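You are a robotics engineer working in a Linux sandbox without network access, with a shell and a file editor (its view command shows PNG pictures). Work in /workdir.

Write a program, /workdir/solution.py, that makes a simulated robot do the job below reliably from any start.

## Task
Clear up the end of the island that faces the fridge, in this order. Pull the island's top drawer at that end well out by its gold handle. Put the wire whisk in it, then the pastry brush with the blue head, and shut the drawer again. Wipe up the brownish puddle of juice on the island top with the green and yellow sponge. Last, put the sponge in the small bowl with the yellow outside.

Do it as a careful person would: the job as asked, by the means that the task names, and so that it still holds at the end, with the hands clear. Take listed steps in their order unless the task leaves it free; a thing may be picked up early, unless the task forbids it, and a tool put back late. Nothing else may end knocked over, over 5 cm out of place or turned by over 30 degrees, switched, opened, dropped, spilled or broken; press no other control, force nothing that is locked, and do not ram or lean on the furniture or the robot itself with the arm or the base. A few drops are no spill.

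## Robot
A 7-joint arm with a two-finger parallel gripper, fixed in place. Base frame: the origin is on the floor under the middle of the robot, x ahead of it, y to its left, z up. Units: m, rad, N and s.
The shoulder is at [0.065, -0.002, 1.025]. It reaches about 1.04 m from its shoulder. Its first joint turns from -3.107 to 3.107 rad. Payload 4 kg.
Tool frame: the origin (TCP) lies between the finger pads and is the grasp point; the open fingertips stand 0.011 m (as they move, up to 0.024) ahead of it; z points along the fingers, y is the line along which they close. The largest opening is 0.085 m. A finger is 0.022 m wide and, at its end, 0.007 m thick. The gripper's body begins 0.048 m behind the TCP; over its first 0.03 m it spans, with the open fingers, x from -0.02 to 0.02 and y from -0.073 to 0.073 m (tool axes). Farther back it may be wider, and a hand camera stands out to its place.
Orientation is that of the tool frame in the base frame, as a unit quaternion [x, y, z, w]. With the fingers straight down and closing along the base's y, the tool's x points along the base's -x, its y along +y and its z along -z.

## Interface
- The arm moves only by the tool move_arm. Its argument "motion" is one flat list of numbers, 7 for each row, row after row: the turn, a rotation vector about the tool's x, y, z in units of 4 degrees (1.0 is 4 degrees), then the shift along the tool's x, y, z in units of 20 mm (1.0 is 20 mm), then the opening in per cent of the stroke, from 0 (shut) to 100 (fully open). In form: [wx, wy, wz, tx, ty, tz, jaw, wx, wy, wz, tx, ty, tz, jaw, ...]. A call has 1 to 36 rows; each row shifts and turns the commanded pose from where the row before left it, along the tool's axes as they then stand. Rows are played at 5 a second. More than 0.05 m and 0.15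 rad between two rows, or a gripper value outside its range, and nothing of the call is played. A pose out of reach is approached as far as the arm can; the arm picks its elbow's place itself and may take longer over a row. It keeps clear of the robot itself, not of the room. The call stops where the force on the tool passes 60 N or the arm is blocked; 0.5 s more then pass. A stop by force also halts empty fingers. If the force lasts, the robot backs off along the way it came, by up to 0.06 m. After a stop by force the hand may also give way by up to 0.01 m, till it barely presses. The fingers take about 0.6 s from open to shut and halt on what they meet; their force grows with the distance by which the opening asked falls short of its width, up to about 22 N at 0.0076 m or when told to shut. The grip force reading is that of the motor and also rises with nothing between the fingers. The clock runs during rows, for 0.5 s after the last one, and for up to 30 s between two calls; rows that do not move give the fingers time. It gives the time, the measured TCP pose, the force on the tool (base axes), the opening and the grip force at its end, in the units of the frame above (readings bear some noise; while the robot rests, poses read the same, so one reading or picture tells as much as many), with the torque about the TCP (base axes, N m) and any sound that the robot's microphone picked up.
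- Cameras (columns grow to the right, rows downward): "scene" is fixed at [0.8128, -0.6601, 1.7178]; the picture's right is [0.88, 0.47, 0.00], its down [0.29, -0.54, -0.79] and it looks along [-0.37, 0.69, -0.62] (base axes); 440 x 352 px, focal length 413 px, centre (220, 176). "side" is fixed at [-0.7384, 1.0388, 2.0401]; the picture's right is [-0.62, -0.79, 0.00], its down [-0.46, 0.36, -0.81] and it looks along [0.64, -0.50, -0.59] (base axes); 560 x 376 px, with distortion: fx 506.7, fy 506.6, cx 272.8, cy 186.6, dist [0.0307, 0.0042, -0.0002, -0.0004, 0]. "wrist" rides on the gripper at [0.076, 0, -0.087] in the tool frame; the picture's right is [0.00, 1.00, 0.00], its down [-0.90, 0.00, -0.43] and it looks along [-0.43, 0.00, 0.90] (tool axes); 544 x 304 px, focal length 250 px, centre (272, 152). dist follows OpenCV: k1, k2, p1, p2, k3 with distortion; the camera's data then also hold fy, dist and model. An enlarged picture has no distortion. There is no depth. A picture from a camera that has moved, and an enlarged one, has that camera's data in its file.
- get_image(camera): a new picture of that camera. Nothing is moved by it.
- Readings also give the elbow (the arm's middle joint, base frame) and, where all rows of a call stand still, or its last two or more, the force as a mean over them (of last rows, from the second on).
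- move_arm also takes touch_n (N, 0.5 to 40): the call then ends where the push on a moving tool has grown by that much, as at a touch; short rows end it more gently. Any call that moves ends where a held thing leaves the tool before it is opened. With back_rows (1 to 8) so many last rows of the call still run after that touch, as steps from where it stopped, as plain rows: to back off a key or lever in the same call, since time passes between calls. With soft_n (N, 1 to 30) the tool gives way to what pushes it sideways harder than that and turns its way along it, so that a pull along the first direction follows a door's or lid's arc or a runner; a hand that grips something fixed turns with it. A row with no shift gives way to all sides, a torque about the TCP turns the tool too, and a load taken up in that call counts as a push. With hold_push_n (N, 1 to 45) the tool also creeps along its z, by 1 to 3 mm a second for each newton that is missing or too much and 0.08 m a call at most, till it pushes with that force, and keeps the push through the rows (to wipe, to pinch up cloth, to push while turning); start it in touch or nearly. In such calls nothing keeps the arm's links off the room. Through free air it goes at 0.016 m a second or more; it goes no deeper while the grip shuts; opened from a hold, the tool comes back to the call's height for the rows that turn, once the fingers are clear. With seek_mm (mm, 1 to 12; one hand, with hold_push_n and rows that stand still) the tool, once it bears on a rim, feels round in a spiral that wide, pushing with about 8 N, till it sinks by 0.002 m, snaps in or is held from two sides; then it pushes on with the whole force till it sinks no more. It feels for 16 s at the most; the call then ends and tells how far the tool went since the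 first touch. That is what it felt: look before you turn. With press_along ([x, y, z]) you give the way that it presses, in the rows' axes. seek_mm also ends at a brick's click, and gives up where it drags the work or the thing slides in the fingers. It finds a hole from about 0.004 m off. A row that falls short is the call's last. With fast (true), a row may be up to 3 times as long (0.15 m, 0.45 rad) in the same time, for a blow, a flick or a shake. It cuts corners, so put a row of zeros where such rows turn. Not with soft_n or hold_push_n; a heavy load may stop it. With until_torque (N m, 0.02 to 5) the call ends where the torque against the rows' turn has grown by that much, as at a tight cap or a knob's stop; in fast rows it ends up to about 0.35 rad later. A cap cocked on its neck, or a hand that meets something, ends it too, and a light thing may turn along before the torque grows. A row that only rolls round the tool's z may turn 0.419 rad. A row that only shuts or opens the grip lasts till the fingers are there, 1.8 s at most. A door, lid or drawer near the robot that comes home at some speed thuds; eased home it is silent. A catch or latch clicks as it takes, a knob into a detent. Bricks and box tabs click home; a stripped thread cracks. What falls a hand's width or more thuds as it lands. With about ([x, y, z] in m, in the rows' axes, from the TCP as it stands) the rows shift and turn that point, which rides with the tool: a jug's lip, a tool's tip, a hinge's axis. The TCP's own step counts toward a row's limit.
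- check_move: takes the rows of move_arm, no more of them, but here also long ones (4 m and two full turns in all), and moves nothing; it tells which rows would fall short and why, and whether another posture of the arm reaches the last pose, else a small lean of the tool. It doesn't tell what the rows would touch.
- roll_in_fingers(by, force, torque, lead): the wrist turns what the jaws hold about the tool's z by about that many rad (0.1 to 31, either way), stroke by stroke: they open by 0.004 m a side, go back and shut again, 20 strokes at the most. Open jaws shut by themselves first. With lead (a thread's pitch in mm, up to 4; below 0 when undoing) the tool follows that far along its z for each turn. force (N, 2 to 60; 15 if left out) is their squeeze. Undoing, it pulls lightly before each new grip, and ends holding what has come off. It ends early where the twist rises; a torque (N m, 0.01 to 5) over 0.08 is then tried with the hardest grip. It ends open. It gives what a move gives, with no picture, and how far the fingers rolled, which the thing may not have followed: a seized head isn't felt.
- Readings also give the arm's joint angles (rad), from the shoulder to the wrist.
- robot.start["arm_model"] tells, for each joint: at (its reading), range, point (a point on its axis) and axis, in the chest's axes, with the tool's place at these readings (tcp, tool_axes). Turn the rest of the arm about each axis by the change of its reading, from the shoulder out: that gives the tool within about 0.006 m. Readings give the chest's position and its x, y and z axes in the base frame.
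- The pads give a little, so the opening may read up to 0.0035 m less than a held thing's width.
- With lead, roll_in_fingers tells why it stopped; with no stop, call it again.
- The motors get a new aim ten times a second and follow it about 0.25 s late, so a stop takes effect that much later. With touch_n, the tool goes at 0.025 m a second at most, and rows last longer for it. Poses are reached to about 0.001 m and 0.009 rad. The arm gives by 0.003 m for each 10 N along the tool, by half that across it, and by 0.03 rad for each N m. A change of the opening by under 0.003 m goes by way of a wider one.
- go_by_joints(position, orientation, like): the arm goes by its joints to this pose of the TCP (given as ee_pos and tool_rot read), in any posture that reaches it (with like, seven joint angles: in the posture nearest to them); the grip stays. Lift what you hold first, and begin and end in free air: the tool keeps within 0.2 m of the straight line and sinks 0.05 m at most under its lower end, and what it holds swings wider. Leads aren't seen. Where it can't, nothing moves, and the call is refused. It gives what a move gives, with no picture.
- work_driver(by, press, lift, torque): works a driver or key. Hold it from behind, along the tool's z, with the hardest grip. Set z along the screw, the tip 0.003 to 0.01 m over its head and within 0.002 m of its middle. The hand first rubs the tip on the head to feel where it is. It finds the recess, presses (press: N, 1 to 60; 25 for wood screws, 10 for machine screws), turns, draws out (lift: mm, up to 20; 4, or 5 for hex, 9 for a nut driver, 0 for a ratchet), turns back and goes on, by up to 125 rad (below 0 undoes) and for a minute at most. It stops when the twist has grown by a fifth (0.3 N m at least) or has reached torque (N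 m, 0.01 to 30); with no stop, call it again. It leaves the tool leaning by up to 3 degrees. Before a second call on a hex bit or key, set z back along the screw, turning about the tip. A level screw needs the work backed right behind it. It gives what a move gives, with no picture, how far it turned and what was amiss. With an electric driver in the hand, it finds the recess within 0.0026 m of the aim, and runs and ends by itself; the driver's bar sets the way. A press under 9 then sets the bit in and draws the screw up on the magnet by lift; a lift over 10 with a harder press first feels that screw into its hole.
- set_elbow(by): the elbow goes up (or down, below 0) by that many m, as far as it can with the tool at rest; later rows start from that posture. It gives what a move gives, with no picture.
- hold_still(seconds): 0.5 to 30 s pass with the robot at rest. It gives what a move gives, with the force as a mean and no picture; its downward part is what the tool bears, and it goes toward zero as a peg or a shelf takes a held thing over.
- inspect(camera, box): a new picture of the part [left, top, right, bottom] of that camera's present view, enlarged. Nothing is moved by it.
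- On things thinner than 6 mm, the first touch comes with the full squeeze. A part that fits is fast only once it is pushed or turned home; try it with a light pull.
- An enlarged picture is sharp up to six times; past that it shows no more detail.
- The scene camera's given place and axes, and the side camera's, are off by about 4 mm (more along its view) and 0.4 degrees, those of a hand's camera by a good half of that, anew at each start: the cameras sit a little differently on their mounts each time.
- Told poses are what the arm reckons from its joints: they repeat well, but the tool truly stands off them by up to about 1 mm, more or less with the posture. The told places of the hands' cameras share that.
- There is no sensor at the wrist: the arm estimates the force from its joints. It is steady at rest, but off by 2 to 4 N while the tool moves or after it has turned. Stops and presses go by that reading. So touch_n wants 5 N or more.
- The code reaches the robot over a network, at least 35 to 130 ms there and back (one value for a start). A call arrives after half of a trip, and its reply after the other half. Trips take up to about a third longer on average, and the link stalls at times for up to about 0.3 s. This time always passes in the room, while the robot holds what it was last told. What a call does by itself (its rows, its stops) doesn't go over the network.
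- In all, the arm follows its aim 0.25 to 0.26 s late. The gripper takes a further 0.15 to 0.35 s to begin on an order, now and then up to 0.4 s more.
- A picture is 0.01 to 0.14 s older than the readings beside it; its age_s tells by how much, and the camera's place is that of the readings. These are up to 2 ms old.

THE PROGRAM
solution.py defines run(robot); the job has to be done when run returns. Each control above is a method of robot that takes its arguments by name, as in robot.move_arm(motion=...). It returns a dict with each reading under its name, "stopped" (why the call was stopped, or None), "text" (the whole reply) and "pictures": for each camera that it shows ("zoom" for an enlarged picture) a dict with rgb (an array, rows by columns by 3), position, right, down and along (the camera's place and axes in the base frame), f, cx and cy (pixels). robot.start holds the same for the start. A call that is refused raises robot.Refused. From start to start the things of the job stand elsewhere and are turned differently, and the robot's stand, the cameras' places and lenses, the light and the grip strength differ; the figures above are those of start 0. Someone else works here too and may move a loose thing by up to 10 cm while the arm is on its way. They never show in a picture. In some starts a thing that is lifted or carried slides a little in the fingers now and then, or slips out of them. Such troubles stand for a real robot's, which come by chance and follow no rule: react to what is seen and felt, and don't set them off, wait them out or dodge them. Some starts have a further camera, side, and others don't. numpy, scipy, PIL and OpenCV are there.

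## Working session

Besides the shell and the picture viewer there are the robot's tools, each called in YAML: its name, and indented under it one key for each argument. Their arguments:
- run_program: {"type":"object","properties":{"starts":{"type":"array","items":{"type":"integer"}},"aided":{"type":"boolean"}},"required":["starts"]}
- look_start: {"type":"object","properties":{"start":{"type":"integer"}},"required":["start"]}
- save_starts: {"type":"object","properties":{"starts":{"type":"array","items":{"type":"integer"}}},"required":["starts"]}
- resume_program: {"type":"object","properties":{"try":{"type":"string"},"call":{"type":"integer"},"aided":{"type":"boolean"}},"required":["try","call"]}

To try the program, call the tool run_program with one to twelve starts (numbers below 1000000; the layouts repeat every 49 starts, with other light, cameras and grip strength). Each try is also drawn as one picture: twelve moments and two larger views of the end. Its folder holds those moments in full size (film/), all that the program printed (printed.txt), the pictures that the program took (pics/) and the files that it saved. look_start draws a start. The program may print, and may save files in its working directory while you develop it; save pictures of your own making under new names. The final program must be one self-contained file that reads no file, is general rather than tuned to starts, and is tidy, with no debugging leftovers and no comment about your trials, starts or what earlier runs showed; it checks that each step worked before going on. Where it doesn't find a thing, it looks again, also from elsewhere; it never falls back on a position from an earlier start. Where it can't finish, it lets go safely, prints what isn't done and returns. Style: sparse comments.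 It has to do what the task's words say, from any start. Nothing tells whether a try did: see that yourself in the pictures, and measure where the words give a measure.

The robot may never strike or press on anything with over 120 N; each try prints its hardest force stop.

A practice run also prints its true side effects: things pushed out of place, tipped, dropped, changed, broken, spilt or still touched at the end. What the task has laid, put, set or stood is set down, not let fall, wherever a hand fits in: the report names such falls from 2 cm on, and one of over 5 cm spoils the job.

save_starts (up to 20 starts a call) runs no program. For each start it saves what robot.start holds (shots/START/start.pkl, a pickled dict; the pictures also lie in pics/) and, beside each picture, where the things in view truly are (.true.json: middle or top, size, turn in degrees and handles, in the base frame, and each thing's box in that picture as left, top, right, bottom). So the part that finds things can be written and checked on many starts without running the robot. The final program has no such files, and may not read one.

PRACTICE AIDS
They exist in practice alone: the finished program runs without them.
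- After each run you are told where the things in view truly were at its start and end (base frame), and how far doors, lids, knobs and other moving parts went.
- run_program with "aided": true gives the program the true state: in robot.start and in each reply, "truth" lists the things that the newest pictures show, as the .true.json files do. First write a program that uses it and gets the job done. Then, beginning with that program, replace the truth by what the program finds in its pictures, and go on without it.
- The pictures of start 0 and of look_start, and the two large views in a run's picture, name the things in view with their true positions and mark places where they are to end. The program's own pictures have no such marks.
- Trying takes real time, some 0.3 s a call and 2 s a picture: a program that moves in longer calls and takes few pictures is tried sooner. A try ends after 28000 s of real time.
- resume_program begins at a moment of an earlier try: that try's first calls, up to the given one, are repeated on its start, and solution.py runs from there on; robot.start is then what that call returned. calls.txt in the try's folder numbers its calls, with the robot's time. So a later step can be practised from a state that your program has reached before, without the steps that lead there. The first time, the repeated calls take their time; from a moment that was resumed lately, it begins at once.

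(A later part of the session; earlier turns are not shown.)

run_program:
  starts: [1376,1377,1378]

```text
start 1376: the program ran to its end; ended at 283 s after 129 calls; force stops 0; side effects: none; picture: runs/090_start1376/film.png
truly, at the start (base frame, m): left top drawer middle [0.722, 0.061, 0.766], slid to 0.0 (shut 0.0, open 0.46); whisk middle [0.629, 0.46, 0.937], turned 45.0 degrees; pastry brush middle [0.498, 0.089, 0.916], turned 109.0 degrees; sponge middle [0.409, 0.246, 0.926]; cereal bowl middle [0.842, 0.284, 0.944], turned -121.0 degrees
truly, at the end (base frame, m): left top drawer middle [0.722, 0.061, 0.766], slid to 0.0 (shut 0.0, open 0.46); whisk middle [0.564, 0.121, 0.769], turned 134.0 degrees; pastry brush middle [0.661, -0.009, 0.748], turned -45.0 degrees; sponge middle [0.848, 0.284, 0.951]; cereal bowl middle [0.842, 0.284, 0.944], turned -121.0 degrees; lemon middle [1.039, 0.262, 0.938], turned -45.0 degrees; kitchen scale middle [1.018, 0.071, 0.919], turned -45.0 degrees; water jug middle [1.075, 0.411, 1.015], turned -105.0 degrees; serving bowl middle [0.898, 0.587, 0.96], turned -45.0 degrees; apple middle [0.868, 0.604, 0.955], turned -45.0 degrees; orange middle [0.936, 0.579, 0.956], turned -6.0 degrees; kitchen scale tare button middle [0.996, -0.029, 0.929], slid to -0.0 (shut 0.0, open 0.002)
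truly, parts that move: left top drawer slides from 0 (shut) to 460 (open) mm: 0 at the start, 0 to 197.1 on the way, 0 at the end; kitchen scale tare button slides from 0 (shut) to 2 (open) mm: -0 at the start, -0 to -0 on the way, -0 at the end; right pantry door turns from 0 (shut) to 105 (open) degrees: 0 at the start, 0 to 0 on the way, 0 at the end; left pantry door turns from 0 (shut) to 95 (open) degrees: 0 at the start, 0 to 0 on the way, 0 at the end; dial turns from 0 (shut) to 355 (open) degrees: 0 at the start, 0 to 0 on the way, 0 at the end
All done.

start 1377: the program ran to its end; ended at 287 s after 132 calls; force stops 0; side effects: none; picture: runs/090_start1377/film.png
truly, at the start (base frame, m): left top drawer middle [0.518, 0.604, 0.766], slid to 0.0 (shut 0.0, open 0.46); whisk middle [0.17, 0.82, 0.937], turned 90.0 degrees; pastry brush middle [0.319, 0.469, 0.916], turned 13.0 degrees; sponge middle [0.236, 0.576, 0.926]; cereal bowl middle [0.318, 0.855, 0.944], turned 117.0 degrees
truly, at the end (base frame, m): left top drawer middle [0.518, 0.604, 0.766], slid to 0.0 (shut 0.0, open 0.46); whisk middle [0.334, 0.528, 0.769], turned 180.0 degrees; pastry brush middle [0.522, 0.507, 0.748], turned 0.0 degrees; sponge middle [0.32, 0.862, 0.952]; cereal bowl middle [0.318, 0.855, 0.944], turned 117.0 degrees; apple middle [0.237, 1.091, 0.955], turned 0.0 degrees; serving bowl middle [0.27, 1.1, 0.96], turned 0.0 degrees; orange middle [0.303, 1.121, 0.956], turned 39.0 degrees
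truly, parts that move: left top drawer slides from 0 (shut) to 460 (open) mm: 0 at the start, 0 to 182.5 on the way, 0 at the end; kitchen scale tare button slides from 0 (shut) to 2 (open) mm: -0 at the start, -0 to -0 on the way, -0 at the end; right pantry door turns from 0 (shut) to 105 (open) degrees: 0 at the start, 0 to 0 on the way, 0 at the end; left pantry door turns from 0 (shut) to 95 (open) degrees: 0 at the start, 0 to 0 on the way, 0 at the end
All done.

start 1378: the program ran to its end; ended at 193 s after 90 calls; force stops 0; side effects: none; picture: runs/090_start1378/film.png
truly, at the start (base frame, m): left top drawer middle [0.418, 0.504, 0.766], slid to 0.0 (shut 0.0, open 0.46); whisk middle [0.07, 0.72, 0.937], turned 90.0 degrees; pastry brush middle [0.166, 0.342, 0.916], turned -31.0 degrees; sponge middle [0.042, 0.509, 0.926]; cereal bowl middle [0.303, 0.77, 0.944], turned 174.0 degrees
truly, at the end (base frame, m): left top drawer middle [0.418, 0.504, 0.766], slid to 0.0 (shut 0.0, open 0.46); whisk middle [0.07, 0.72, 0.937], turned 90.0 degrees; pastry brush middle [0.166, 0.342, 0.916], turned -31.0 degrees; sponge middle [0.305, 0.773, 0.951]; cereal bowl middle [0.303, 0.77, 0.944], turned 174.0 degrees; lemon middle [0.5, 0.87, 0.938], turned 0.0 degrees; water jug middle [0.42, 1.0, 1.015], turned -60.0 degrees; serving bowl middle [0.17, 1.0, 0.96], turned 0.0 degrees; apple middle [0.137, 0.991, 0.955], turned 0.0 degrees; orange middle [0.203, 1.021, 0.956], turned 39.0 degrees; kitchen scale middle [0.62, 0.72, 0.919], turned 0.0 degrees
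truly, parts that move: left top drawer slides from 0 (shut) to 460 (open) mm: 0 at the start, 0 to 82.5 on the way, 0 at the end; kitchen scale tare button slides from 0 (shut) to 2 (open) mm: -0 at the start, -0 to -0 on the way, -0 at the end; left pantry door turns from 0 (shut) to 95 (open) degrees: 0 at the start, 0 to 0 on the way, 0 at the end; right pantry door turns from 0 (shut) to 105 (open) degrees: 0 at the start, 0 to 0 on the way, 0 at the end; dial turns from 0 (shut) to 355 (open) degrees: 0 at the start, 0 to 0 on the way, 0 at the end
Not done: pulling the drawer well out and putting the whisk and the brush in (it meets the robot's pedestal after 0.08 m, too little for the hand)
```

```bash
cd /workdir; sed -n 1,330p solution.py
```

```text
"""Clear up the island's end: whisk and brush into the drawer, wipe the juice, sponge into the bowl."""
import contextlib
import copy
import itertools
from dataclasses import dataclass
from typing import Callable

import cv2
import numpy as np
from scipy import ndimage, optimize, spatial
from scipy.spatial.transform import Rotation

UP = np.array([0.0, 0.0, 1.0])
CORNERS = np.array(list(itertools.product((1, -1), repeat=3)))
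STROKE = 0.085
CAMERA_AT = np.array([0.076, 0.0, -0.087])
CAMERA_TILT = 25.4


class Trouble(Exception):
    """A step did not work."""


class Missing(Trouble):
    """A thing is nowhere to be seen."""


class NoWay(Trouble):
    """The arm can go none of the ways."""


# ---------------------------------------------------------------- geometry

def unit(v):
    v = np.asarray(v, float)
    return v / np.linalg.norm(v)


def level(v):
    return np.array([v[0], v[1], 0.0])


def at_height(p, z):
    return np.array([p[0], p[1], z])


def turn(axis, degrees):
    return Rotation.from_rotvec(unit(axis) * np.radians(degrees)).as_matrix()


def frame(z, x):
    z = unit(z)
    x = unit(x - z * (x @ z))
    return np.c_[x, np.cross(z, x), z]


def lying(axis):
    """Axes of a thing that lies with its x along this axis."""
    return frame(np.cross(axis, np.cross(UP, axis)), axis)


def between(a, b, n):
    """n poses in even steps after pose a, up to pose b."""
    w = Rotation.from_matrix(a[1].T @ b[1]).as_rotvec()
    parts = np.arange(1, n + 1) / n
    turns = Rotation.from_rotvec(parts[:, None] * w).as_matrix()
    return [(a[0] + (b[0] - a[0]) * k, a[1] @ t) for k, t in zip(parts, turns)]


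class Box:
    """A box with rounded edges, which also serves as a rod or a ball."""

    def __init__(self, low, high, origin=np.zeros(3), axes=np.eye(3), radius=0.0):
        self.low, self.high = np.array(low, float), np.array(high, float)
        self.origin, self.axes, self.radius = origin, axes, radius

    def distance(self, points):
        local = (points - self.origin) @ self.axes
        x, y, z = np.moveaxis(np.maximum(self.low - local, local - self.high), -1, 0)
        outside = np.sqrt(np.maximum(x, 0) ** 2 + np.maximum(y, 0) ** 2 + np.maximum(z, 0) ** 2)
        return outside + np.minimum(np.maximum(np.maximum(x, y), z), 0) - self.radius


class Balls:
    """Balls (x, y, z, radius) that are set at a pose."""

    def __init__(self, balls, origin, axes):
        self.centres, self.radii, self.axes = origin + balls[:, :3] @ axes.T, balls[:, 3], axes

    def distance(self, points):
        return (np.linalg.norm(points[..., None, :] - self.centres, axis=-1) - self.radii).min(-1)

    def reach(self, direction):
        return (self.centres @ direction + self.radii).max()

    def room(self, shapes, shift=(0, 0, 0)):
        """Least distance to the shapes while the balls are moved by shift."""
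        steps = np.linspace(0, 1, int(np.linalg.norm(shift) / 0.015) + 1)[:, None, None]
        return clearance(self.centres + steps * np.asarray(shift), self.radii, shapes).min()


def room_along(balls, way, shapes):
    """Least distance to the shapes while the balls are carried through the poses."""
    poses = [pose for a, b in zip(way, way[1:]) for pose in between(a, b, 6)]
    return clearance(np.array([Balls(balls, *pose).centres for pose in poses]), balls[:, 3], shapes).min()


def clearance(centres, radii, boxes):
    least = np.full(centres.shape[:-1], 1.0)
    for box in boxes:
        least = np.minimum(least, box.distance(centres))
    return (least - radii).min(-1)


# ---------------------------------------------------------------- the robot's own shape

PLATE = Box([-0.095, -0.135, 0.0], [0.162, 0.214, 0.74])
MAST = Box([-0.06, 0.167, 0.0], [-0.06, 0.167, 1.5], radius=0.035)
HEAD = Box([-0.04, 0.19, 1.54], [-0.04, 0.19, 1.54], radius=0.12)
FOOT = Box([0.06, 0.0, 0.0], [0.06, 0.0, 1.025], radius=0.07)


def tip_reach(width):
    """How far the fingertips stand ahead of the TCP at this opening."""
    return np.sqrt(0.0575 ** 2 - (width / 2 - 0.0055) ** 2) - 0.0331


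def hand_balls(width):
    """The hand as balls (x, y, z, radius) in the tool frame."""
    tip, half, swing = tip_reach(width), width / 2, 0.8 * (1 - width / STROKE)
    joint = np.array([half + 0.0257, tip - 0.0575, 0.006])
    knuckle = np.array([0.0306 + 0.0317 * np.cos(swing - 0.12), 0.0317 * np.sin(swing - 0.12) - 0.083, 0.007])
    finger = [(half + 0.004, tip - 0.004, 0.004), (half + 0.005, tip - 0.018, 0.005),
              (half + 0.009, tip - 0.036, 0.008), *np.linspace(joint, knuckle, 4)]
    balls = [(x, side * y, z, r) for y, z, r in finger for side in (1, -1) for x in (0.007, -0.007)]
    balls += [(0, 0, -0.07, 0.022), (0, 0, -0.105, 0.039), (0, 0, -0.14, 0.042), (0, 0, -0.18, 0.046),
              (0, 0, -0.22, 0.046), (0, 0, -0.26, 0.048), (0.082, 0, -0.1, 0.022), (-0.04, 0, -0.125, 0.022),
              (-0.047, 0, -0.101, 0.014), (0.055, 0.025, -0.17, 0.025), (0.055, -0.025, -0.17, 0.025)]
    return np.array(balls)


class Chain:
    """Kinematics of the arm, for many postures at once."""

    ARM_RADII = np.array([0.055, 0.055, 0.055, 0.075, 0.055, 0.05, 0.05, 0.065])

    def __init__(self, start):
        model, chest = start["arm_model"], np.array(start["chest position"])
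        self.rest = np.array(model["at"])
        self.low, self.high = np.array(model["range"]).T
        self.points = np.array(model["point"]) + chest
        self.axes = np.array([unit(a) for a in model["axis"]])
        self.tcp = np.array(model["tcp"]) + chest
        self.tool = Rotation.from_quat(start["tool_rot"]).as_matrix()
        self.shoulder = at_height(self.points[0], self.points[1][2])

    def forward(self, q):
        change = (np.atleast_2d(q) - self.rest)[:, :, None, None]
        rot, shift = np.tile(np.eye(3), (len(change), 1, 1)), np.zeros((len(change), 3))
        points, axes = [], []
        for k, (point, axis) in enumerate(zip(self.points, self.axes)):
            points.append(rot @ point + shift)
            axes.append(rot @ axis)
            cross = np.cross(np.eye(3), axis)
            rot = rot @ (np.eye(3) + np.sin(change[:, k]) * cross + (1 - np.cos(change[:, k])) * (cross @ cross))
            shift = points[-1] - rot @ point
        return np.stack(points, 1), np.stack(axes, 1), rot @ self.tcp + shift, rot @ self.tool

    def solve(self, q, position, rot, rounds):
        for left in range(rounds, -1, -1):
            points, axes, p, r = self.forward(q)
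            miss = np.c_[position - p, 0.3 * Rotation.from_matrix(rot @ r.transpose(0, 2, 1)).as_rotvec()]
            if not left:
                return q, np.linalg.norm(miss, axis=1)
            jac = np.concatenate([np.cross(axes, p[:, None] - points), 0.3 * axes], 2)
            step = (jac @ np.linalg.solve(jac.transpose(0, 2, 1) @ jac + 2e-4 * np.eye(6), miss[:, :, None]))[:, :, 0]
            q = np.clip(q + step / np.maximum(1, 2 * np.abs(step).max(1, keepdims=True)), self.low, self.high)

    def margin(self, q):
        return np.minimum(q - self.low, self.high - q).min(-1)

    def room(self, q, boxes, hand=None):
        """Least distance of the arm to the boxes and to the robot; the hand's too if its balls are given."""
        points, _, p, r = self.forward(q)
        shoulder, elbow, wrist = points[:, 1], points[:, 3], points[:, 5]
        arm = np.stack([shoulder + (elbow - shoulder) * k for k in (0.35, 0.55, 0.75, 1)]
                       + [elbow + (wrist - elbow) * k for k in (0.25, 0.5, 0.75, 1)], 1)
        least = clearance(arm, self.ARM_RADII, [PLATE, MAST, HEAD, *boxes])
        bulk = p[:, None] + np.array([[0, 0, -0.03], [0.03, 0, -0.1], [0.02, 0, -0.19]]) @ r.transpose(0, 2, 1)
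        least = np.minimum(least, clearance(bulk, 0.07, [PLATE, MAST, HEAD, FOOT]))
        least = np.minimum(least, np.linalg.norm(bulk[:, :, None] - arm[:, None, :3], axis=-1).min((1, 2)) - 0.125)
        if hand is not None:
            least = np.minimum(least, clearance(p[:, None] + hand[:, :3] @ r.transpose(0, 2, 1), hand[:, 3], boxes))
        return least


# ---------------------------------------------------------------- motion

class Arm:
    def __init__(self, robot):
        self.robot = robot
        self.chain = Chain(robot.start)
        self.random = np.random.default_rng(0)
        self.note(robot.start)
        self.opening = min(self.width, STROKE)

    def note(self, reply):
        self.p = np.array(reply["ee_pos"])
        self.rot = Rotation.from_quat(reply["tool_rot"]).as_matrix()
        self.q = np.array(reply["joint angles"])
        self.width, self.squeeze = reply["gripper_width"], reply["grip_force"]
        self.short = "out of reach" in reply["text"]
        self.stopped = reply["stopped"]
        return not (self.short or self.stopped)

    def rows(self, way, step, swing):
        rows, last = [], (self.p, self.rot)
        for goal in way:
            angle = Rotation.from_matrix(last[1].T @ goal[1]).magnitude()
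            count = int(max(np.linalg.norm(goal[0] - last[0]) / step, angle / swing)) + 1
            for pose in between(last, goal, count):
                spin = Rotation.from_matrix(last[1].T @ pose[1]).as_rotvec(degrees=True) / 4
                rows.append([*spin, *(last[1].T @ (pose[0] - last[0]) / 0.02), 100 * (self.opening / STROKE)])
                last = pose
        return np.array(rows)

    def follow(self, way, step=0.035, swing=0.13, **options):
        """Go through the poses; tells whether the last one was reached."""
        rows = self.rows(way, step, swing)
        return all(self.note(self.robot.move_arm(motion=rows[k:k + 36].ravel().tolist(), **options))
                   for k in range(0, len(rows), 36))

    def move(self, p, rot=None, **options):
        return self.follow([(p, self.rot if rot is None else rot)], **options)

    def grip(self, opening):
        self.opening = float(np.clip(opening, 0, STROKE))
        self.note(self.robot.move_arm(motion=[0, 0, 0, 0, 0, 0, 100 * (self.opening / STROKE)] * 2))

    def rank(self, ways, costs, boxes, seeds=10, stay=False):
        """Rate equally long ways of poses; gives (cost, index, first posture) of those that can be gone, best first."""
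        chain = self.chain
        if not ways:
            return []
        seeds = 1 if stay else seeds
        index = np.repeat(np.arange(len(ways)), seeds)
        places = np.array([[pose[0] for pose in way] for way in ways])
        turns = np.array([[pose[1] for pose in way] for way in ways])
        q = self.random.normal([0, 0.6, 0, 1.3, 0, 1.0, 0], [0.4, 0.3, 0.6, 0.3, 0.9, 0.4, 1.7], (len(index), 7))
        toward = places[index, 0] - chain.shoulder
        q[:, 0] += np.arctan2(toward[:, 1], toward[:, 0])
        q[::seeds] = self.q
        q = np.clip(q, chain.low, chain.high)
        first, margin, room = None, np.full(len(q), 1.0), np.full(len(q), 1.0)
        for k in range(places.shape[1]):
            q, miss = chain.solve(q, places[index, k], turns[index, k], 5 if k else 25)
            first = q if first is None else first
            margin, room = np.minimum(margin, chain.margin(q)), np.minimum(room, chain.room(q, boxes))
            keep = (miss < 0.002) & (margin > 0.03) & (room > 0)
            q, first, index, margin, room = q[keep], first[keep], index[keep], margin[keep], room[keep]
            if not len(q):
                return []
        total = (np.array(costs)[index] + 12 * np.maximum(0, 0.5 - margin) ** 2 + 40 * np.maximum(0, 0.05 - room)
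                 + 0.1 * np.linalg.norm(first - self.q, axis=1) + 0.2 * np.abs(first[:, 2]) + 0.5 * (first[:, 5] < 0))
        best = {}
        for k in np.argsort(total):
            best.setdefault(index[k], (total[k], index[k], first[k]))
        return list(best.values())

    def route(self, goal, boxes, wanted):
        """Corner postures of a clear path to the goal, from two random trees that grow toward each other."""
        chain, start, hand = self.chain, self.q, hand_balls(max(self.width, self.opening))
        ends = chain.room(np.array([start, goal]), boxes, hand) - 0.004

        def free(a, b):
            q = np.linspace(a, b, int(np.abs(b - a).max() / 0.04) + 2)
            need = np.minimum(ends[0] + 0.04 * np.abs(q - start).max(1), ends[1] + 0.04 * np.abs(q - goal).max(1))
            return (chain.room(q, boxes, hand) > np.minimum(need, wanted)).all()

        def nearest(tree, q):
            return min(tree, key=lambda branch: np.abs(branch[-1] - q).sum())

        path, trees = [start, goal], [[[start]], [[goal]]]
        for k in range(0 if free(start, goal) else 1000):
            path = None
            aim = start + (goal - start) * self.random.uniform() + self.random.normal(0, 0.3 + k / 800, 7)
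            aim = np.clip(aim, chain.low + 0.15, chain.high - 0.15)
            branch = nearest(trees[k % 2], aim)
            new = branch[-1] + (aim - branch[-1]) * min(1, 0.4 / np.linalg.norm(aim - branch[-1]))
            if free(branch[-1], new):
                trees[k % 2].append(branch + [new])
                other = nearest(trees[1 - k % 2], new)
                if free(new, other[-1]):
                    path = (branch + [new] + other[::-1])[::-1 if k % 2 else 1]
                    break
        if path is None:
            return None
        path = [q for a, b in zip(path, path[1:]) for q in np.linspace(a, b, 5)[1:]]
        corners = [start]
        while path:
            k = next(k for k in range(len(path) - 1, -1, -1) if k == 0 or free(corners[-1], path[k]))
            corners.append(path[k])
            path = path[k + 1:]
        return corners

    def settle(self, q):
        """Take up the posture q, which is close by."""
        _, _, p, rot = self.chain.forward(q)
        try:
            return self.note(self.robot.go_by_joints(
                position=p[0].tolist(), orientation=Rotation.from_matrix(rot[0]).as_quat().tolist(), like=q.tolist()))
        except self.robot.Refused:
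            return np.linalg.norm(self.p - p[0]) < 0.01

    def travel(self, goal, boxes):
        """Take the empty hand through free air to a posture."""
        corners = self.route(goal, boxes, 0.035) or self.route(goal, boxes, 0.018)
        if corners is None:
            return False
        for a, b in zip(corners, corners[1:]):
            stages = np.linspace(a, b, int(np.abs((b - a) * [1, 1, 1, 1, 0.8, 0.8, 0.4]).max() / 0.8) + 2)
            for before, q in zip(stages, stages[1:]):
                _, _, p, rot = self.chain.forward(np.linspace(before, q, 5)[1:])
                arrived = self.follow(list(zip(p, rot)))
                if self.stopped or ((not arrived or np.abs(self.q - q).max() > 0.12) and not self.settle(q)):
                    return False
        return True

    def begin(self, ways, costs, boxes, seeds=10, on_the_way=None):
        """Go to the first pose of the best way; gives its index."""
```

run_program:
  starts: [1379,1380,1381,1382,1383,1384,1385,1386,1387,1388]

```text
start 1379: the program ran to its end; ended at 291 s after 136 calls; force stops 0; side effects: none; picture: runs/091_start1379/film.png
truly, at the start (base frame, m): left top drawer middle [0.518, 0.604, 0.766], slid to 0.0 (shut 0.0, open 0.46); whisk middle [0.17, 0.82, 0.937], turned 90.0 degrees; pastry brush middle [0.172, 0.464, 0.916], turned -27.0 degrees; sponge middle [0.276, 0.6, 0.926]; cereal bowl middle [0.312, 0.86, 0.944], turned 97.0 degrees
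truly, at the end (base frame, m): left top drawer middle [0.518, 0.604, 0.766], slid to 0.0 (shut 0.0, open 0.46); whisk middle [0.333, 0.528, 0.769], turned 179.0 degrees; pastry brush middle [0.525, 0.506, 0.748], turned 0.0 degrees; sponge middle [0.314, 0.867, 0.952]; cereal bowl middle [0.312, 0.86, 0.944], turned 97.0 degrees; apple middle [0.237, 1.091, 0.955], turned 0.0 degrees; serving bowl middle [0.27, 1.1, 0.96], turned 0.0 degrees; orange middle [0.303, 1.121, 0.956], turned 39.0 degrees
truly, parts that move: left top drawer slides from 0 (shut) to 460 (open) mm: 0 at the start, 0 to 182.5 on the way, 0 at the end; kitchen scale tare button slides from 0 (shut) to 2 (open) mm: -0 at the start, -0 to -0 on the way, -0 at the end; right pantry door turns from 0 (shut) to 105 (open) degrees: 0 at the start, 0 to 0 on the way, 0 at the end; left pantry door turns from 0 (shut) to 95 (open) degrees: 0 at the start, 0 to 0 on the way, 0 at the end
All done.

start 1380: the program ran to its end; ended at 312 s after 143 calls; force stops 0; side effects: none; picture: runs/091_start1380/film.png
truly, at the start (base frame, m): left top drawer middle [0.568, 0.554, 0.766], slid to 0.0 (shut 0.0, open 0.46); whisk middle [0.22, 0.77, 0.937], turned 90.0 degrees; pastry brush middle [0.323, 0.444, 0.916], turned 2.0 degrees; sponge middle [0.216, 0.553, 0.926]; cereal bowl middle [0.448, 0.812, 0.944], turned -86.0 degrees
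truly, at the end (base frame, m): left top drawer middle [0.568, 0.554, 0.766], slid to 0.0 (shut 0.0, open 0.46); whisk middle [0.487, 0.668, 0.769], turned 179.0 degrees; pastry brush middle [0.5, 0.458, 0.748], turned -1.0 degrees; sponge middle [0.454, 0.823, 0.954]; cereal bowl middle [0.448, 0.812, 0.944], turned -86.0 degrees; lemon middle [0.65, 0.92, 0.938], turned 0.0 degrees; apple middle [0.287, 1.041, 0.955], turned 0.0 degrees; serving bowl middle [0.32, 1.05, 0.96], turned 0.0 degrees; orange middle [0.353, 1.071, 0.956], turned 39.0 degrees; water jug middle [0.57, 1.05, 1.015], turned -60.0 degrees; kitchen scale middle [0.77, 0.77, 0.919], turned 0.0 degrees
truly, parts that move: left top drawer slides from 0 (shut) to 460 (open) mm: 0 at the start, 0 to 397.9 on the way, 0 at the end; kitchen scale tare button slides from 0 (shut) to 2 (open) mm: -0 at the start, -0 to -0 on the way, -0 at the end; left pantry door turns from 0 (shut) to 95 (open) degrees: 0 at the start, 0 to 0 on the way, 0 at the end; right pantry door turns from 0 (shut) to 105 (open) degrees: 0 at the start, 0 to 0 on the way, 0 at the end
All done.

start 1381: the program ran to its end; ended at 312 s after 143 calls; force stops 0; side effects: none; picture: runs/091_start1381/film.png
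truly, at the start (base frame, m): left top drawer middle [0.618, 0.504, 0.766], slid to 0.0 (shut 0.0, open 0.46); whisk middle [0.27, 0.72, 0.937], turned 90.0 degrees; pastry brush middle [0.319, 0.368, 0.916], turned -20.0 degrees; sponge middle [0.307, 0.492, 0.926]; cereal bowl middle [0.502, 0.732, 0.944], turned 149.0 degrees
truly, at the end (base frame, m): left top drawer middle [0.618, 0.504, 0.766], slid to 0.0 (shut 0.0, open 0.46); whisk middle [0.472, 0.623, 0.769], turned -174.0 degrees; pastry brush middle [0.516, 0.407, 0.748], turned 0.0 degrees; sponge middle [0.502, 0.735, 0.951]; cereal bowl middle [0.502, 0.732, 0.944], turned 149.0 degrees; lemon middle [0.7, 0.87, 0.938], turned 0.0 degrees; apple middle [0.337, 0.991, 0.955], turned 0.0 degrees; serving bowl middle [0.37, 1.0, 0.96], turned 0.0 degrees; orange middle [0.403, 1.021, 0.956], turned 39.0 degrees; water jug middle [0.62, 1.0, 1.015], turned -60.0 degrees; kitchen scale middle [0.82, 0.72, 0.919], turned 0.0 degrees
truly, parts that move: left top drawer slides from 0 (shut) to 460 (open) mm: 0 at the start, 0 to 399.9 on the way, 0 at the end; kitchen scale tare button slides from 0 (shut) to 2 (open) mm: -0 at the start, -0 to -0 on the way, -0 at the end; left pantry door turns from 0 (shut) to 95 (open) degrees: 0 at the start, 0 to 0 on the way, 0 at the end; right pantry door turns from 0 (shut) to 105 (open) degrees: 0 at the start, 0 to 0 on the way, 0 at the end
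Trying again: the whisk slipped out.
The whisk already lies in the drawer.
All done.

start 1382: the program ran to its end; ended at 341 s after 145 calls; force stops 0; side effects: whisk was let fall 2 cm into its place; pastry brush was let fall 2 cm into its place; picture: runs/091_start1382/film.png
truly, at the start (base frame, m): left top drawer middle [0.368, 0.554, 0.766], slid to 0.0 (shut 0.0, open 0.46); whisk middle [0.003, 0.696, 0.937], turned 74.0 degrees; pastry brush middle [0.149, 0.457, 0.916], turned -178.0 degrees; sponge middle [0.025, 0.386, 0.926]; cereal bowl middle [0.18, 0.785, 0.944], turned -107.0 degrees
truly, at the end (base frame, m): left top drawer middle [0.368, 0.554, 0.766], slid to 0.0 (shut 0.0, open 0.46); whisk middle [0.393, 0.533, 0.769], turned 86.0 degrees; pastry brush middle [0.282, 0.499, 0.748], turned 104.0 degrees; sponge middle [0.181, 0.786, 0.95]; cereal bowl middle [0.18, 0.785, 0.944], turned -107.0 degrees; apple middle [0.087, 1.041, 0.955], turned 0.0 degrees; serving bowl middle [0.12, 1.05, 0.96], turned 0.0 degrees; lemon middle [0.45, 0.92, 0.938], turned 0.0 degrees; orange middle [0.153, 1.071, 0.956], turned 39.0 degrees; water jug middle [0.37, 1.05, 1.015], turned -60.0 degrees
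truly, parts that move: left top drawer slides from 0 (shut) to 460 (open) mm: 0 at the start, 0 to 132.5 on the way, 0 at the end; right pantry door turns from 0 (shut) to 105 (open) degrees: 0 at the start, 0 to 0 on the way, 0 at the end; left pantry door turns from 0 (shut) to 95 (open) degrees: 0 at the start, 0 to 0 on the way, 0 at the end
All done.

start 1383: the program ran to its end; ended at 303 s after 133 calls; force stops 0; side effects: none; picture: runs/091_start1383/film.png
truly, at the start (base frame, m): left top drawer middle [0.793, -0.151, 0.766], slid to 0.0 (shut 0.0, open 0.46); whisk middle [0.622, 0.21, 0.937], turned 41.0 degrees; pastry brush middle [0.595, -0.059, 0.916], turned 141.0 degrees; sponge middle [0.535, -0.148, 0.926]; cereal bowl middle [0.832, 0.142, 0.944], turned -68.0 degrees
truly, at the end (base frame, m): left top drawer middle [0.793, -0.151, 0.766], slid to 0.0 (shut 0.0, open 0.46); whisk middle [0.756, 0.047, 0.769], turned -46.0 degrees; pastry brush middle [0.693, -0.109, 0.747], turned 132.0 degrees; sponge middle [0.833, 0.141, 0.951]; cereal bowl middle [0.832, 0.142, 0.944], turned -68.0 degrees; apple middle [0.939, 0.392, 0.955], turned -45.0 degrees; serving bowl middle [0.969, 0.375, 0.96], turned -45.0 degrees; orange middle [1.007, 0.367, 0.956], turned -6.0 degrees; lemon middle [1.11, 0.05, 0.938], turned -45.0 degrees; water jug middle [1.145, 0.198, 1.015], turned -105.0 degrees
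truly, parts that move: left top drawer slides from 0 (shut) to 460 (open) mm: 0 at the start, 0 to 396.6 on the way, 0 at the end; kitchen scale tare button slides from 0 (shut) to 2 (open) mm: -0 at the start, -0 to -0 on the way, -0 at the end; left pantry door turns from 0 (shut) to 95 (open) degrees: 0 at the start, 0 to 0 on the way, 0 at the end; right pantry door turns from 0 (shut) to 105 (open) degrees: 0 at the start, 0 to 0 on the way, 0 at the end
Trying again: the brush slipped out.
The brush already lies in the drawer.
All done.

start 1384: the program ran to its end; ended at 324 s after 151 calls; force stops 0; side effects: none; picture: runs/091_start1384/film.png
truly, at the start (base frame, m): left top drawer middle [0.618, 0.504, 0.766], slid to 0.0 (shut 0.0, open 0.46); whisk middle [0.27, 0.72, 0.937], turned 90.0 degrees; pastry brush middle [0.408, 0.36, 0.916], turned 23.0 degrees; sponge middle [0.264, 0.511, 0.926]; cereal bowl middle [0.516, 0.764, 0.944], turned 96.0 degrees
truly, at the end (base frame, m): left top drawer middle [0.618, 0.504, 0.766], slid to 0.0 (shut 0.0, open 0.46); whisk middle [0.501, 0.617, 0.769], turned 179.0 degrees; pastry brush middle [0.519, 0.406, 0.748], turned 0.0 degrees; sponge middle [0.519, 0.77, 0.951]; cereal bowl middle [0.516, 0.764, 0.944], turned 96.0 degrees; lemon middle [0.7, 0.87, 0.938], turned 0.0 degrees; apple middle [0.337, 0.991, 0.955], turned 0.0 degrees; serving bowl middle [0.37, 1.0, 0.96], turned 0.0 degrees; orange middle [0.403, 1.021, 0.956], turned 39.0 degrees; water jug middle [0.62, 1.0, 1.015], turned -60.0 degrees; kitchen scale middle [0.82, 0.72, 0.919], turned 0.0 degrees
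truly, parts that move: left top drawer slides from 0 (shut) to 460 (open) mm: 0 at the start, 0 to 399.4 on the way, 0 at the end; kitchen scale tare button slides from 0 (shut) to 2 (open) mm: -0 at the start, -0 to -0 on the way, -0 at the end; left pantry door turns from 0 (shut) to 95 (open) degrees: 0 at the start, 0 to 0 on the way, 0 at the end; right pantry door turns from 0 (shut) to 105 (open) degrees: 0 at the start, 0 to 0 on the way, 0 at the end; dial turns from 0 (shut) to 355 (open) degrees: 0 at the start, 0 to 0 on the way, 0 at the end
Trying again: the brush slipped out.
All done.

start 1385: the program ran to its end; ended at 173 s after 84 calls; force stops 0; side effects: none; picture: runs/091_start1385/film.png
truly, at the start (base frame, m): left top drawer middle [0.652, 0.132, 0.766], slid to 0.0 (shut 0.0, open 0.46); whisk middle [0.558, 0.531, 0.937], turned 45.0 degrees; pastry brush middle [0.429, 0.281, 0.916], turned -150.0 degrees; sponge middle [0.479, 0.137, 0.926]; cereal bowl middle [0.766, 0.344, 0.944], turned 132.0 degrees
truly, at the end (base frame, m): left top drawer middle [0.652, 0.132, 0.766], slid to 0.0 (shut 0.0, open 0.46); whisk middle [0.558, 0.531, 0.937], turned 45.0 degrees; pastry brush middle [0.429, 0.281, 0.916], turned -150.0 degrees; sponge middle [0.767, 0.343, 0.95]; cereal bowl middle [0.766, 0.344, 0.944], turned 132.0 degrees; lemon middle [0.969, 0.333, 0.938], turned -45.0 degrees; kitchen scale middle [0.947, 0.142, 0.919], turned -45.0 degrees; water jug middle [1.004, 0.481, 1.015], turned -105.0 degrees; kitchen scale tare button middle [0.926, 0.042, 0.929], slid to -0.0 (shut 0.0, open 0.002); serving bowl middle [0.827, 0.658, 0.96], turned -45.0 degrees; apple middle [0.797, 0.675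, 0.955], turned -45.0 degrees; orange middle [0.865, 0.65, 0.956], turned -6.0 degrees
truly, parts that move: left top drawer slides from 0 (shut) to 460 (open) mm: 0 at the start, 0 to 90.9 on the way, 0 at the end; kitchen scale tare button slides from 0 (shut) to 2 (open) mm: -0 at the start, -0 to -0 on the way, -0 at the end; right pantry door turns from 0 (shut) to 105 (open) degrees: 0 at the start, 0 to 0 on the way, 0 at the end; left pantry door turns from 0 (shut) to 95 (open) degrees: 0 at the start, 0 to 0 on the way, 0 at the end; dial turns from 0 (shut) to 355 (open) degrees: 0 at the start, 0 to 0 on the way, 0 at the end
Not done: pulling the drawer well out and putting the whisk and the brush in (it meets the robot's pedestal after 0.09 m, too little for the hand)

start 1386: the program ran to its end; ended at 277 s after 121 calls; force stops 0; side effects: none; picture: runs/091_start1386/film.png
truly, at the start (base frame, m): left top drawer middle [0.793, -0.08, 0.766], slid to 0.0 (shut 0.0, open 0.46); whisk middle [0.7, 0.318, 0.937], turned 45.0 degrees; pastry brush middle [0.643, -0.05, 0.916], turned 138.0 degrees; sponge middle [0.595, 0.122, 0.926]; cereal bowl middle [0.847, 0.204, 0.944], turned 76.0 degrees
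truly, at the end (base frame, m): left top drawer middle [0.793, -0.08, 0.766], slid to 0.0001 (shut 0.0, open 0.46); whisk middle [0.764, 0.107, 0.769], turned 134.0 degrees; pastry brush middle [0.624, -0.048, 0.748], turned 135.0 degrees; sponge middle [0.85, 0.205, 0.951]; cereal bowl middle [0.847, 0.204, 0.944], turned 76.0 degrees; apple middle [0.939, 0.463, 0.955], turned -45.0 degrees; serving bowl middle [0.969, 0.446, 0.96], turned -45.0 degrees; orange middle [1.007, 0.438, 0.956], turned -6.0 degrees; lemon middle [1.11, 0.121, 0.938], turned -45.0 degrees; water jug middle [1.145, 0.269, 1.015], turned -105.0 degrees
truly, parts that move: left top drawer slides from 0 (shut) to 460 (open) mm: 0 at the start, 0 to 396.5 on the way, 0.1 at the end; left pantry door turns from 0 (shut) to 95 (open) degrees: 0 at the start, 0 to 0 on the way, 0 at the end; right pantry door turns from 0 (shut) to 105 (open) degrees: 0 at the start, 0 to 0 on the way, 0 at the end; kitchen scale tare button slides from 0 (shut) to 2 (open) mm: -0 at the start, -0 to -0 on the way, -0 at the end
All done.

start 1387: the program ran to its end; ended at 286 s after 132 calls; force stops 0; side effects: none; picture: runs/091_start1387/film.png
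truly, at the start (base frame, m): left top drawer middle [0.418, 0.604, 0.766], slid to 0.0 (shut 0.0, open 0.46); whisk middle [0.07, 0.82, 0.937], turned 90.0 degrees; pastry brush middle [0.309, 0.501, 0.916], turned -27.0 degrees; sponge middle [0.033, 0.529, 0.926]; cereal bowl middle [0.276, 0.841, 0.944], turned -89.0 degrees
truly, at the end (base frame, m): left top drawer middle [0.418, 0.604, 0.766], slid to 0.0 (shut 0.0, open 0.46); whisk middle [0.265, 0.525, 0.769], turned 179.0 degrees; pastry brush middle [0.427, 0.505, 0.753], turned 0.0 degrees; sponge middle [0.275, 0.847, 0.951]; cereal bowl middle [0.276, 0.841, 0.944], turned -89.0 degrees; lemon middle [0.5, 0.97, 0.938], turned 0.0 degrees; apple middle [0.137, 1.091, 0.955], turned 0.0 degrees; serving bowl middle [0.17, 1.1, 0.96], turned 0.0 degrees; water jug middle [0.42, 1.1, 1.015], turned -60.0 degrees; orange middle [0.203, 1.121, 0.956], turned 39.0 degrees; kitchen scale middle [0.62, 0.82, 0.919], turned 0.0 degrees
truly, parts that move: left top drawer slides from 0 (shut) to 460 (open) mm: 0 at the start, 0 to 182.5 on the way, 0 at the end; kitchen scale tare button slides from 0 (shut) to 2 (open) mm: -0 at the start, -0 to -0 on the way, -0 at the end; right pantry door turns from 0 (shut) to 105 (open) degrees: 0 at the start, 0 to 0 on the way, 0 at the end; left pantry door turns from 0 (shut) to 95 (open) degrees: 0 at the start, 0 to 0 on the way, 0 at the end
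All done.

start 1388: the program ran to its end; ended at 310 s after 131 calls; force stops 0; side effects: none; picture: runs/091_start1388/film.png
truly, at the start (base frame, m): left top drawer middle [0.568, 0.554, 0.766], slid to 0.0 (shut 0.0, open 0.46); whisk middle [0.18, 0.767, 0.937], turned -90.0 degrees; pastry brush middle [0.235, 0.473, 0.916], turned -178.0 degrees; sponge middle [0.486, 0.48, 0.926]; cereal bowl middle [0.356, 0.783, 0.944], turned -10.0 degrees
truly, at the end (base frame, m): left top drawer middle [0.568, 0.554, 0.766], slid to 0.0 (shut 0.0, open 0.46); whisk middle [0.397, 0.673, 0.769], turned -1.0 degrees; pastry brush middle [0.471, 0.457, 0.748], turned 0.0 degrees; sponge middle [0.355, 0.786, 0.951]; cereal bowl middle [0.356, 0.783, 0.944], turned -10.0 degrees; apple middle [0.287, 1.041, 0.955], turned 0.0 degrees; serving bowl middle [0.32, 1.05, 0.96], turned 0.0 degrees; orange middle [0.353, 1.071, 0.956], turned 39.0 degrees
truly, parts that move: left top drawer slides from 0 (shut) to 460 (open) mm: 0 at the start, 0 to 402.3 on the way, 0 at the end; kitchen scale tare button slides from 0 (shut) to 2 (open) mm: -0 at the start, -0 to -0 on the way, -0 at the end; left pantry door turns from 0 (shut) to 95 (open) degrees: 0 at the start, 0 to 0 on the way, 0 at the end; right pantry door turns from 0 (shut) to 105 (open) degrees: 0 at the start, 0 to 0 on the way, 0 at the end
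All done.
```

```bash
cd /workdir; sed -n 880,1180p solution.py
```

```text
            inside = flat.strip(shade, pose, xs, np.linspace(0.001 - half, half - 0.001, 7))
            beside = flat.strip(shade, pose, xs, np.outer([-1, 1], [half + 0.002, half + 0.005]).ravel())
            contrast = inside.mean(0) - beside.mean(0)
            return np.nanmean(contrast) if np.isfinite(contrast).sum() > 10 else 0.0

        best, score = climb(fit, [*flat.grid.half, np.arctan2(sight.axis @ surface.v, sight.axis @ surface.u)])
        along = np.array([np.cos(best[2]), np.sin(best[2]), 0])
        abreast = best - along * ((best[:2] - flat.grid.half) @ along[:2])
        found = flat.sighting(abreast, fit(abreast))
        found.place, found.axis = at_height(found.place, sight.place[2]), unit(at_height(found.axis, sight.axis[2]))
        close = np.linalg.norm(found.place - sight.place) < 0.01 and found.axis @ sight.axis > 0.99
        return found if close and found.score > max(0.33, 0.75 * score) else None

    def resting(self, sight, neighbours):
        """The sighting, raised and tipped where the thing lies across a neighbour."""
        own, props = Balls(self.balls, sight.place, lying(sight.axis)), np.zeros(len(self.balls))
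        for other in neighbours:
            apart, touch = own.centres[:, None] - other.centres, own.radii[:, None] + other.radii
            aside = np.linalg.norm(apart[..., :2], axis=-1)
            rise = np.sqrt(np.maximum(touch ** 2 - aside ** 2, 0)) - apart[..., 2]
            props = np.maximum(props, (rise * (aside < other.radii + 0.002)).max(1))
        x = self.balls[:, 0] - self.grips[0]
        slope = min(np.linspace(-0.4, 0.4, 41), key=lambda k: (props - k * x).max())
        return Sighting(sight.place + UP * (props - slope * self.balls[:, 0]).max(), unit(sight.axis + UP * slope))


WHISK = Thing("whisk", find_whisk, Colours.steeliness, (-0.052, 0.052), 0.019, 0.015, (0.025, -0.01), (0.046, 0.032),
              0.0, 0.0015, 10, np.r_[np.linspace([-0.06, 0, 0.0095, 0.0095], [0.06, 0, 0.018, 0.0095], 9),
                                     np.linspace([0.08, 0, 0.02, 0.012], [0.19, 0, 0.028, 0.028], 6)])
BRUSH = Thing("brush", find_brush, Colours.woodenness, (-0.09, 0.04), 0.019, 0.007, (0.0, 0.025, -0.03), (0.046, 0.032),
              0.0, -0.003, 0, np.r_[np.linspace([-0.095, 0, 0.009, 0.009], [0.04, 0, 0.009, 0.009], 10),
                                    np.linspace([0.055, 0.01, 0.009, 0.009], [0.095, 0.01, 0.009, 0.009], 4),
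                                    np.linspace([0.055, -0.01, 0.009, 0.009], [0.095, -0.01, 0.009, 0.009], 4)])
SPONGE = Thing("sponge", find_sponge, Colours.sponginess, (-0.04, 0.04), 0.06, 0.032, (0.0,), (0.085, 0.072),
               0.032, 0.006, 28, np.array([(x, y, 0.016, 0.016) for x in np.linspace(-0.031, 0.031, 5)
                                           for y in (-0.015, 0.015)]))
BOWL_BALLS = np.array([(r * np.cos(a), r * np.sin(a), z, 0.005) for a in np.radians(np.arange(0, 360, 10))
                       for r, z in ((0.072, 0.064), (0.066, 0.046), (0.054, 0.028))])


@dataclass
class Hold:
    """A way to hold a thing: the tool's pose in the thing's axes."""
    thing: Thing
    tcp: np.ndarray
    rot: np.ndarray
    pitch: float
    roll: float
    opening: float
    by_end: bool
    cost: float = 0.0

    def pose(self, place, axes):
        return place + axes @ self.tcp, axes @ self.rot

    def approach(self, sight, distance):
        """The pose so far short of the grip."""
        p, rot = self.pose(sight.place, lying(sight.axis))
        return p + turn(sight.axis, self.roll) @ UP * distance, rot

    def load(self, sag=0):
        """The thing's balls in the tool frame, its head sunk by so many degrees."""
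        return np.c_[(self.thing.balls[:, :3] - self.tcp) @ turn([0, 1, 0], -sag) @ self.rot, self.thing.balls[:, 3]]

    def with_hand(self):
        return np.r_[self.load(), hand_balls(self.thing.squeezed or self.thing.width + 0.01)]


def holds(thing, sight, neighbours, by_end):
    """For each lean of the tool, the hold that best keeps clear of the neighbours."""
    for flip, pitch, roll in itertools.product((1, -1), (-28, -14, 0, 14, 28, 42), (0, 14, -14, 28, -28, 40, -40)):
        rot = turn([1, 0, 0], roll) @ frame(-UP, np.array([flip, 0, 0])) @ turn([0, 1, 0], pitch)
        grips, best_pitch = ([thing.balls[0, 0] + 0.03], 10 + 30 * flip) if by_end else (thing.grips, thing.pitch)
        clear = []
        for (i, grip), (j, opening) in itertools.product(enumerate(grips), enumerate(thing.openings)):
            point = np.array([grip, 0, min(thing.height, 0.02)])
            depth = max(Balls(hand_balls(w), point, rot).reach(-UP) for w in (opening, thing.squeezed or thing.width))
            hold = Hold(thing, point + rot[:, 2] * (depth + thing.sole) / rot[2, 2], rot, pitch, roll, opening, by_end)
            room = Balls(hand_balls(opening), *hold.approach(sight, 0)).room(neighbours)
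            hold.cost = (abs(pitch - best_pitch) / 50 + 0.3 * (pitch < 0) + abs(roll) * (2 - j) / 40
                         + 2 * (abs(roll) > 30) + 0.2 * (i + j) + 100 * max(0, 0.008 - room))
            clear += [hold] * bool(room > -0.008)
        if clear:
            yield min(clear, key=lambda hold: hold.cost)


class Drawer:
    """Its parts are measured from the middle of the handle, in the island's axes."""

    FACE, INSIDE, FLOOR = 0.027, 0.048, -0.053

    def __init__(self, island, handle):
        self.island, self.home, self.out = island, handle, 0.0
        self.contents = []

    def handle(self, out=None):
        return self.home - self.island.v * (self.out if out is None else out)

    def box(self, low, high):
        return Box(low, high, self.handle(), self.island.axes)

    def bulk(self):
        return self.box([-0.395, self.FACE, -0.085], [0.395, self.out + self.INSIDE, 0.07])

    def walls(self):
        return [self.box([-0.395, self.FACE, -0.085], [0.395, self.INSIDE, 0.07]),
                self.box([-0.38, self.INSIDE, -0.06], [0.38, 0.06, 0.04]),
                self.box([-0.38, self.INSIDE, -0.06], [-0.348, 0.6, 0.04]),
                self.box([0.348, self.INSIDE, -0.06], [0.38, 0.6, 0.04]),
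                self.island.box([0, 0, -0.03], [3, 1, 0])]

    def gap(self):
        """Width of the slot between the front and the top's edge."""
        return -self.island.local(self.handle())[1] - self.INSIDE

    def narrow(self):
        """Tells whether the hand fits the slot only edgewise."""
        return self.gap() < 0.135

    def floor(self):
        return Island(self.handle() + self.island.axes @ [-0.348, 0.06, self.FLOOR], self.island.u, (0.696, 0.45))

    def free_run(self):
        """How far it can come out before its front meets the robot's pedestal."""
        edge = np.linspace([-0.395, self.FACE, -0.08], [0.395, self.FACE, -0.08], 400) @ self.island.axes.T
        return next((out for out in np.arange(0, 0.46, 0.002) if PLATE.distance(self.handle(out) + edge).min() < 0.001),
                    0.46)

    def inside(self, view):
        """The view, cut down to what shows through the slot."""
        front = [self.handle() + self.island.axes @ [u, self.INSIDE + 0.004, 0.07] for u in (-0.36, 0.36)]
        for z in (0, -0.03):
            edge = [self.island.point(self.island.local(p)[0], -0.004, z) for p in front]
            view.open = view.open & view.outline(np.array(front + edge))
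        return view

    def note_contents(self, view):
        floor = self.floor()
        flat = Map(view, floor, 0.01, 0.003)
        odd = ((np.abs(flat.red) > 0.15) | (np.abs(flat.yellow) > 0.2)) & flat.seen
        for blob in blobs(morph(odd & floor.holds(flat.grid.points, 0.015), cv2.MORPH_OPEN, 5), 60):
            at = floor.local(flat.grid.points[blob])
            self.contents.append(floor.box(at.min(0) - [0, 0.05, 0.01], at.max(0) + [0, 0.05, 0.03]))

    def sink_in(self, hold, side):
        """Descents, with costs, that lay the utensil along the slot. A leaning hand lays it farther back."""
        island, thing, floor, gap, balls = self.island, hold.thing, self.floor(), self.gap(), hold.with_hand()
        lanes = [gap / 2] if gap < 0.2 else [0.085, gap - 0.09]
        for lean, u, lane in itertools.product((0, 14), np.arange(0.045, 0.32, 0.035), lanes):
            axes = turn(island.u, lean) @ lying(side * island.u) @ turn([1, 0, 0], -hold.roll)
            p, rot = hold.pose(floor.point(u + np.ptp(thing.balls[:, 0]) / 2 - side * thing.middle, 0), axes)
            knuckles = island.local(p - 0.068 * rot[:, 2])
            gate = p + island.axes @ [0, -lane - knuckles[1], -0.038 - knuckles[2]]
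            hand = Balls(balls, gate, rot)
            rise, sink = island.top + 0.03 + hand.reach(-UP), -floor.top - hand.reach(-UP)
            down = gate + sink * (0.4 * island.v * (gap < 0.2) - UP)
            room = min(hand.room(self.walls(), rise * UP), hand.room(self.walls(), down - gate))
            if room > 0.001:
                cost = lane + (0.4 * (lean > 0) if thing is BRUSH else 0.4 * (lean == 0 and gap < 0.2) + u)
                yield cost + 30 * max(0, 0.02 - room), [(gate + rise * UP, rot), (gate, rot), (down, rot)]

    def swing_in(self, hold, side):
        """Descents, with costs, in which the head dips into the slot and swings under the top."""
        floor, walls, balls, middle = self.floor(), self.walls(), hold.with_hand(), self.gap() / 2 - 0.012

        def tool(swing, dip, roll=0):
            heading = turn(UP, side * swing) @ floor.u * side
            return lying(heading) @ turn([0, 1, 0], dip) @ turn([1, 0, 0], side * roll - hold.roll) @ hold.rot

        def descent(u, back, swing, dip, roll):
            rest = Balls(balls, np.zeros(3), tool(swing, dip - 2, roll)).reach(-UP)
            way = [(floor.point(u, middle, 0.225), tool(0, 0)), (floor.point(u, middle - 0.005, 0.15), tool(5, 20)),
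                   (floor.point(u, (middle + back) / 2, 0.128), tool(swing, 20, roll)),
                   (floor.point(u, back, rest), tool(swing, dip, roll))]
            room = room_along(balls, way, walls)
            return 200 * max(0, 0.007 - room) + 30 * rest, room, way

        first = np.array([middle + 0.01, 75, 18, 0])
        fit = optimize.minimize(lambda x: descent(0.35, *x)[0], first, method="Nelder-Mead", options={
            "initial_simplex": first + np.eye(5, 4) * [0.015, -15, 6, 15], "maxfev": 60}).x
        for u in np.arange(0.1, 0.38, 0.045):
            cost, room, way = descent(u, *fit)
            if room > 0.002 and way[-1][0][2] < floor.top + 0.09:
                yield cost, way


# ---------------------------------------------------------------- the job

class Job:
    def __init__(self, robot):
        self.robot, self.arm = robot, Arm(robot)
        self.mount = np.zeros(6)
        self.views = [View(picture) for name, picture in robot.start["pictures"].items() if name != "wrist"]
        self.island = self.drawer = self.bowl = self.puddle = self.hold = self.set_down_at = None
        self.sighted = {}

    # ------------------------------------------------------------ looking

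    def surroundings(self):
        """What the arm keeps off on its ways: the island, the low things on it and the tall ones at its back."""
        if self.island is None:
            return [Box([-2, -2, 0], [2, 2, USUAL_TOP + 0.09])]
        box = self.island.box
        return [box([0, 0, -1], [3, 1, 0]), box([0.02, 0.03, 0], [3, 1, 0.055]), box([0, 0.66, 0], [3, 1, 0.24]),
                *([self.drawer.bulk()] if self.drawer else [])]

    def neighbours(self, thing):
        shapes = [Balls(other.balls, sight.place, lying(sight.axis))
                  for other, sight in self.sighted.items() if other is not thing]
        return shapes + ([] if self.bowl is None else [Balls(BOWL_BALLS, self.bowl, np.eye(3))])

    def picture(self):
        view = View(self.robot.get_image(camera="wrist")["pictures"]["wrist"]).mounted(self.mount)
        if self.hold:
            view.hide(Balls(self.hold.load(), self.arm.p, self.arm.rot))
        return view.hide_fingers(self.arm.p, self.arm.rot, self.arm.width)

    def look_from(self, poses, costs):
        self.arm.opening = STROKE
        self.arm.begin([[pose] for pose in poses], costs, self.surroundings(), 400 // len(poses))
        return self.picture()

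    def look(self, target, distance, heading=0, slant=0):
        """A picture of a place on the top, as nearly from this heading and slant as the arm allows."""
        out, poses, costs = unit(level(target - self.arm.chain.shoulder)), [], []
        for lean, yaw in itertools.product((-24, -12, 0, 12, 24, 36), range(-120, 121, 30)):
            poses.append(camera_pose(target, turn(np.cross(out, UP), lean) @ -UP, distance, turn(UP, yaw) @ out))
            costs.append(abs(lean - slant) / 30 + abs(yaw - heading) / 120)
        return self.look_from(poses, costs)

    @staticmethod
    def tour(look, stations):
        """Pictures from those stations that the arm can get to."""
        for station in stations:
            with contextlib.suppress(Trouble):
                yield look(*station)

    def search(self, find, near=None, distance=0.36):
        """Look at the place where a thing was, then all over the island's end, till find gives something."""
        stations = [] if near is None else [(near, distance, 0, 0), (near, distance + 0.07, 70, 20)]
        for distance, swing, slant in ((0.42, 0, 10), (0.34, 50, 24)):
            stations += [(self.island.point(u, v), distance, heading + swing, slant)
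                         for u, v, heading in ((0.13, 0.44, -40), (0.42, 0.42, 0), (0.45, 0.15, 30), (0.15, 0.13, 0))]
        return next((found for found in map(find, self.tour(self.look, stations)) if found is not None), None)

    def spot(self, thing, view):
        """Find the thing in the view, and note where its neighbours now are."""
        for other in self.sighted.keys() - {thing}:
            self.sighted[other] = other.find(view, self.island) or self.sighted[other]
        self.follow_bowl(view)
        return thing.find(view, self.island)

    def follow_bowl(self, view):
        """Tells whether the view shows the bowl near its last place."""
        rim = None if self.bowl is None else next(find_rims(view, self.island, self.bowl, 0.2), None)
        if rim:
            self.bowl = rim.place
        return bool(rim)

    def locate(self, thing):
        """Where the thing lies now, from a picture that has it well in the middle."""
        sight = self.sighted.pop(thing, None)
        for _ in range(3):
            near = sight and sight.place + sight.axis * thing.middle
            sight = self.search(lambda view: self.spot(thing, view), near)
            if sight is None:
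                return None
            self.sighted[thing] = sight
            if near is not None and np.linalg.norm(sight.place + sight.axis * thing.middle - near) < 0.06:
                break
        return sight

    def find_bowl(self, view):
        return next((rim.place for rim in find_rims(view, self.island)
                     if rim.score > 0.5 and yellow_outside([view, *self.views], rim.place) > 0.008), None)

    def survey(self):
        """Find the island and the things on it."""
        shoulder = self.arm.chain.shoulder
        guesses = [guess_work_place(view, shoulder) for view in self.views]
        guesses += [at_height(shoulder + turn(UP, a) @ [0.5, 0, 0], USUAL_TOP) for a in (30, -15, 75, -60)]
        for centre in (guess for guess in guesses if guess is not None):
            axes = lying(level(centre - shoulder))
            views = list(self.tour(self.look, [(centre + axes @ [0.2, 0, 0], 0.42),
                                               (centre + axes @ [-0.08, -0.15, 0], 0.42), (centre, 0.42, 30)]))
            rough = rough_corner(views, at_height(centre, top_height(views, centre)), shoulder)
            self.island = rough and fit_edges(views, *rough)
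            if self.island:
                break
        else:
            raise Trouble("the island's corner was not found")
        # Two touches, since a thing may be pushed under the hand after the look.
        looks = itertools.chain(views[-1:], self.tour(self.look, [(centre, 0.42)]))
        felt = [self.feel_top(view, centre) for view in looks]
        centre = at_height(centre, min(filter(None, felt), default=self.island.top))
        self.mount = mount_offset(views, centre)
        views = [view.mounted(self.mount) for view in views]
        self.island = Island(at_height(self.island.corner, centre[2]), self.island.u)
        views.append(self.look(self.island.point(0.3, 0.38), 0.42, slant=12))
        self.island = fit_edges(views, self.island.corner, self.island.u) or self.island
        self.views += views
```

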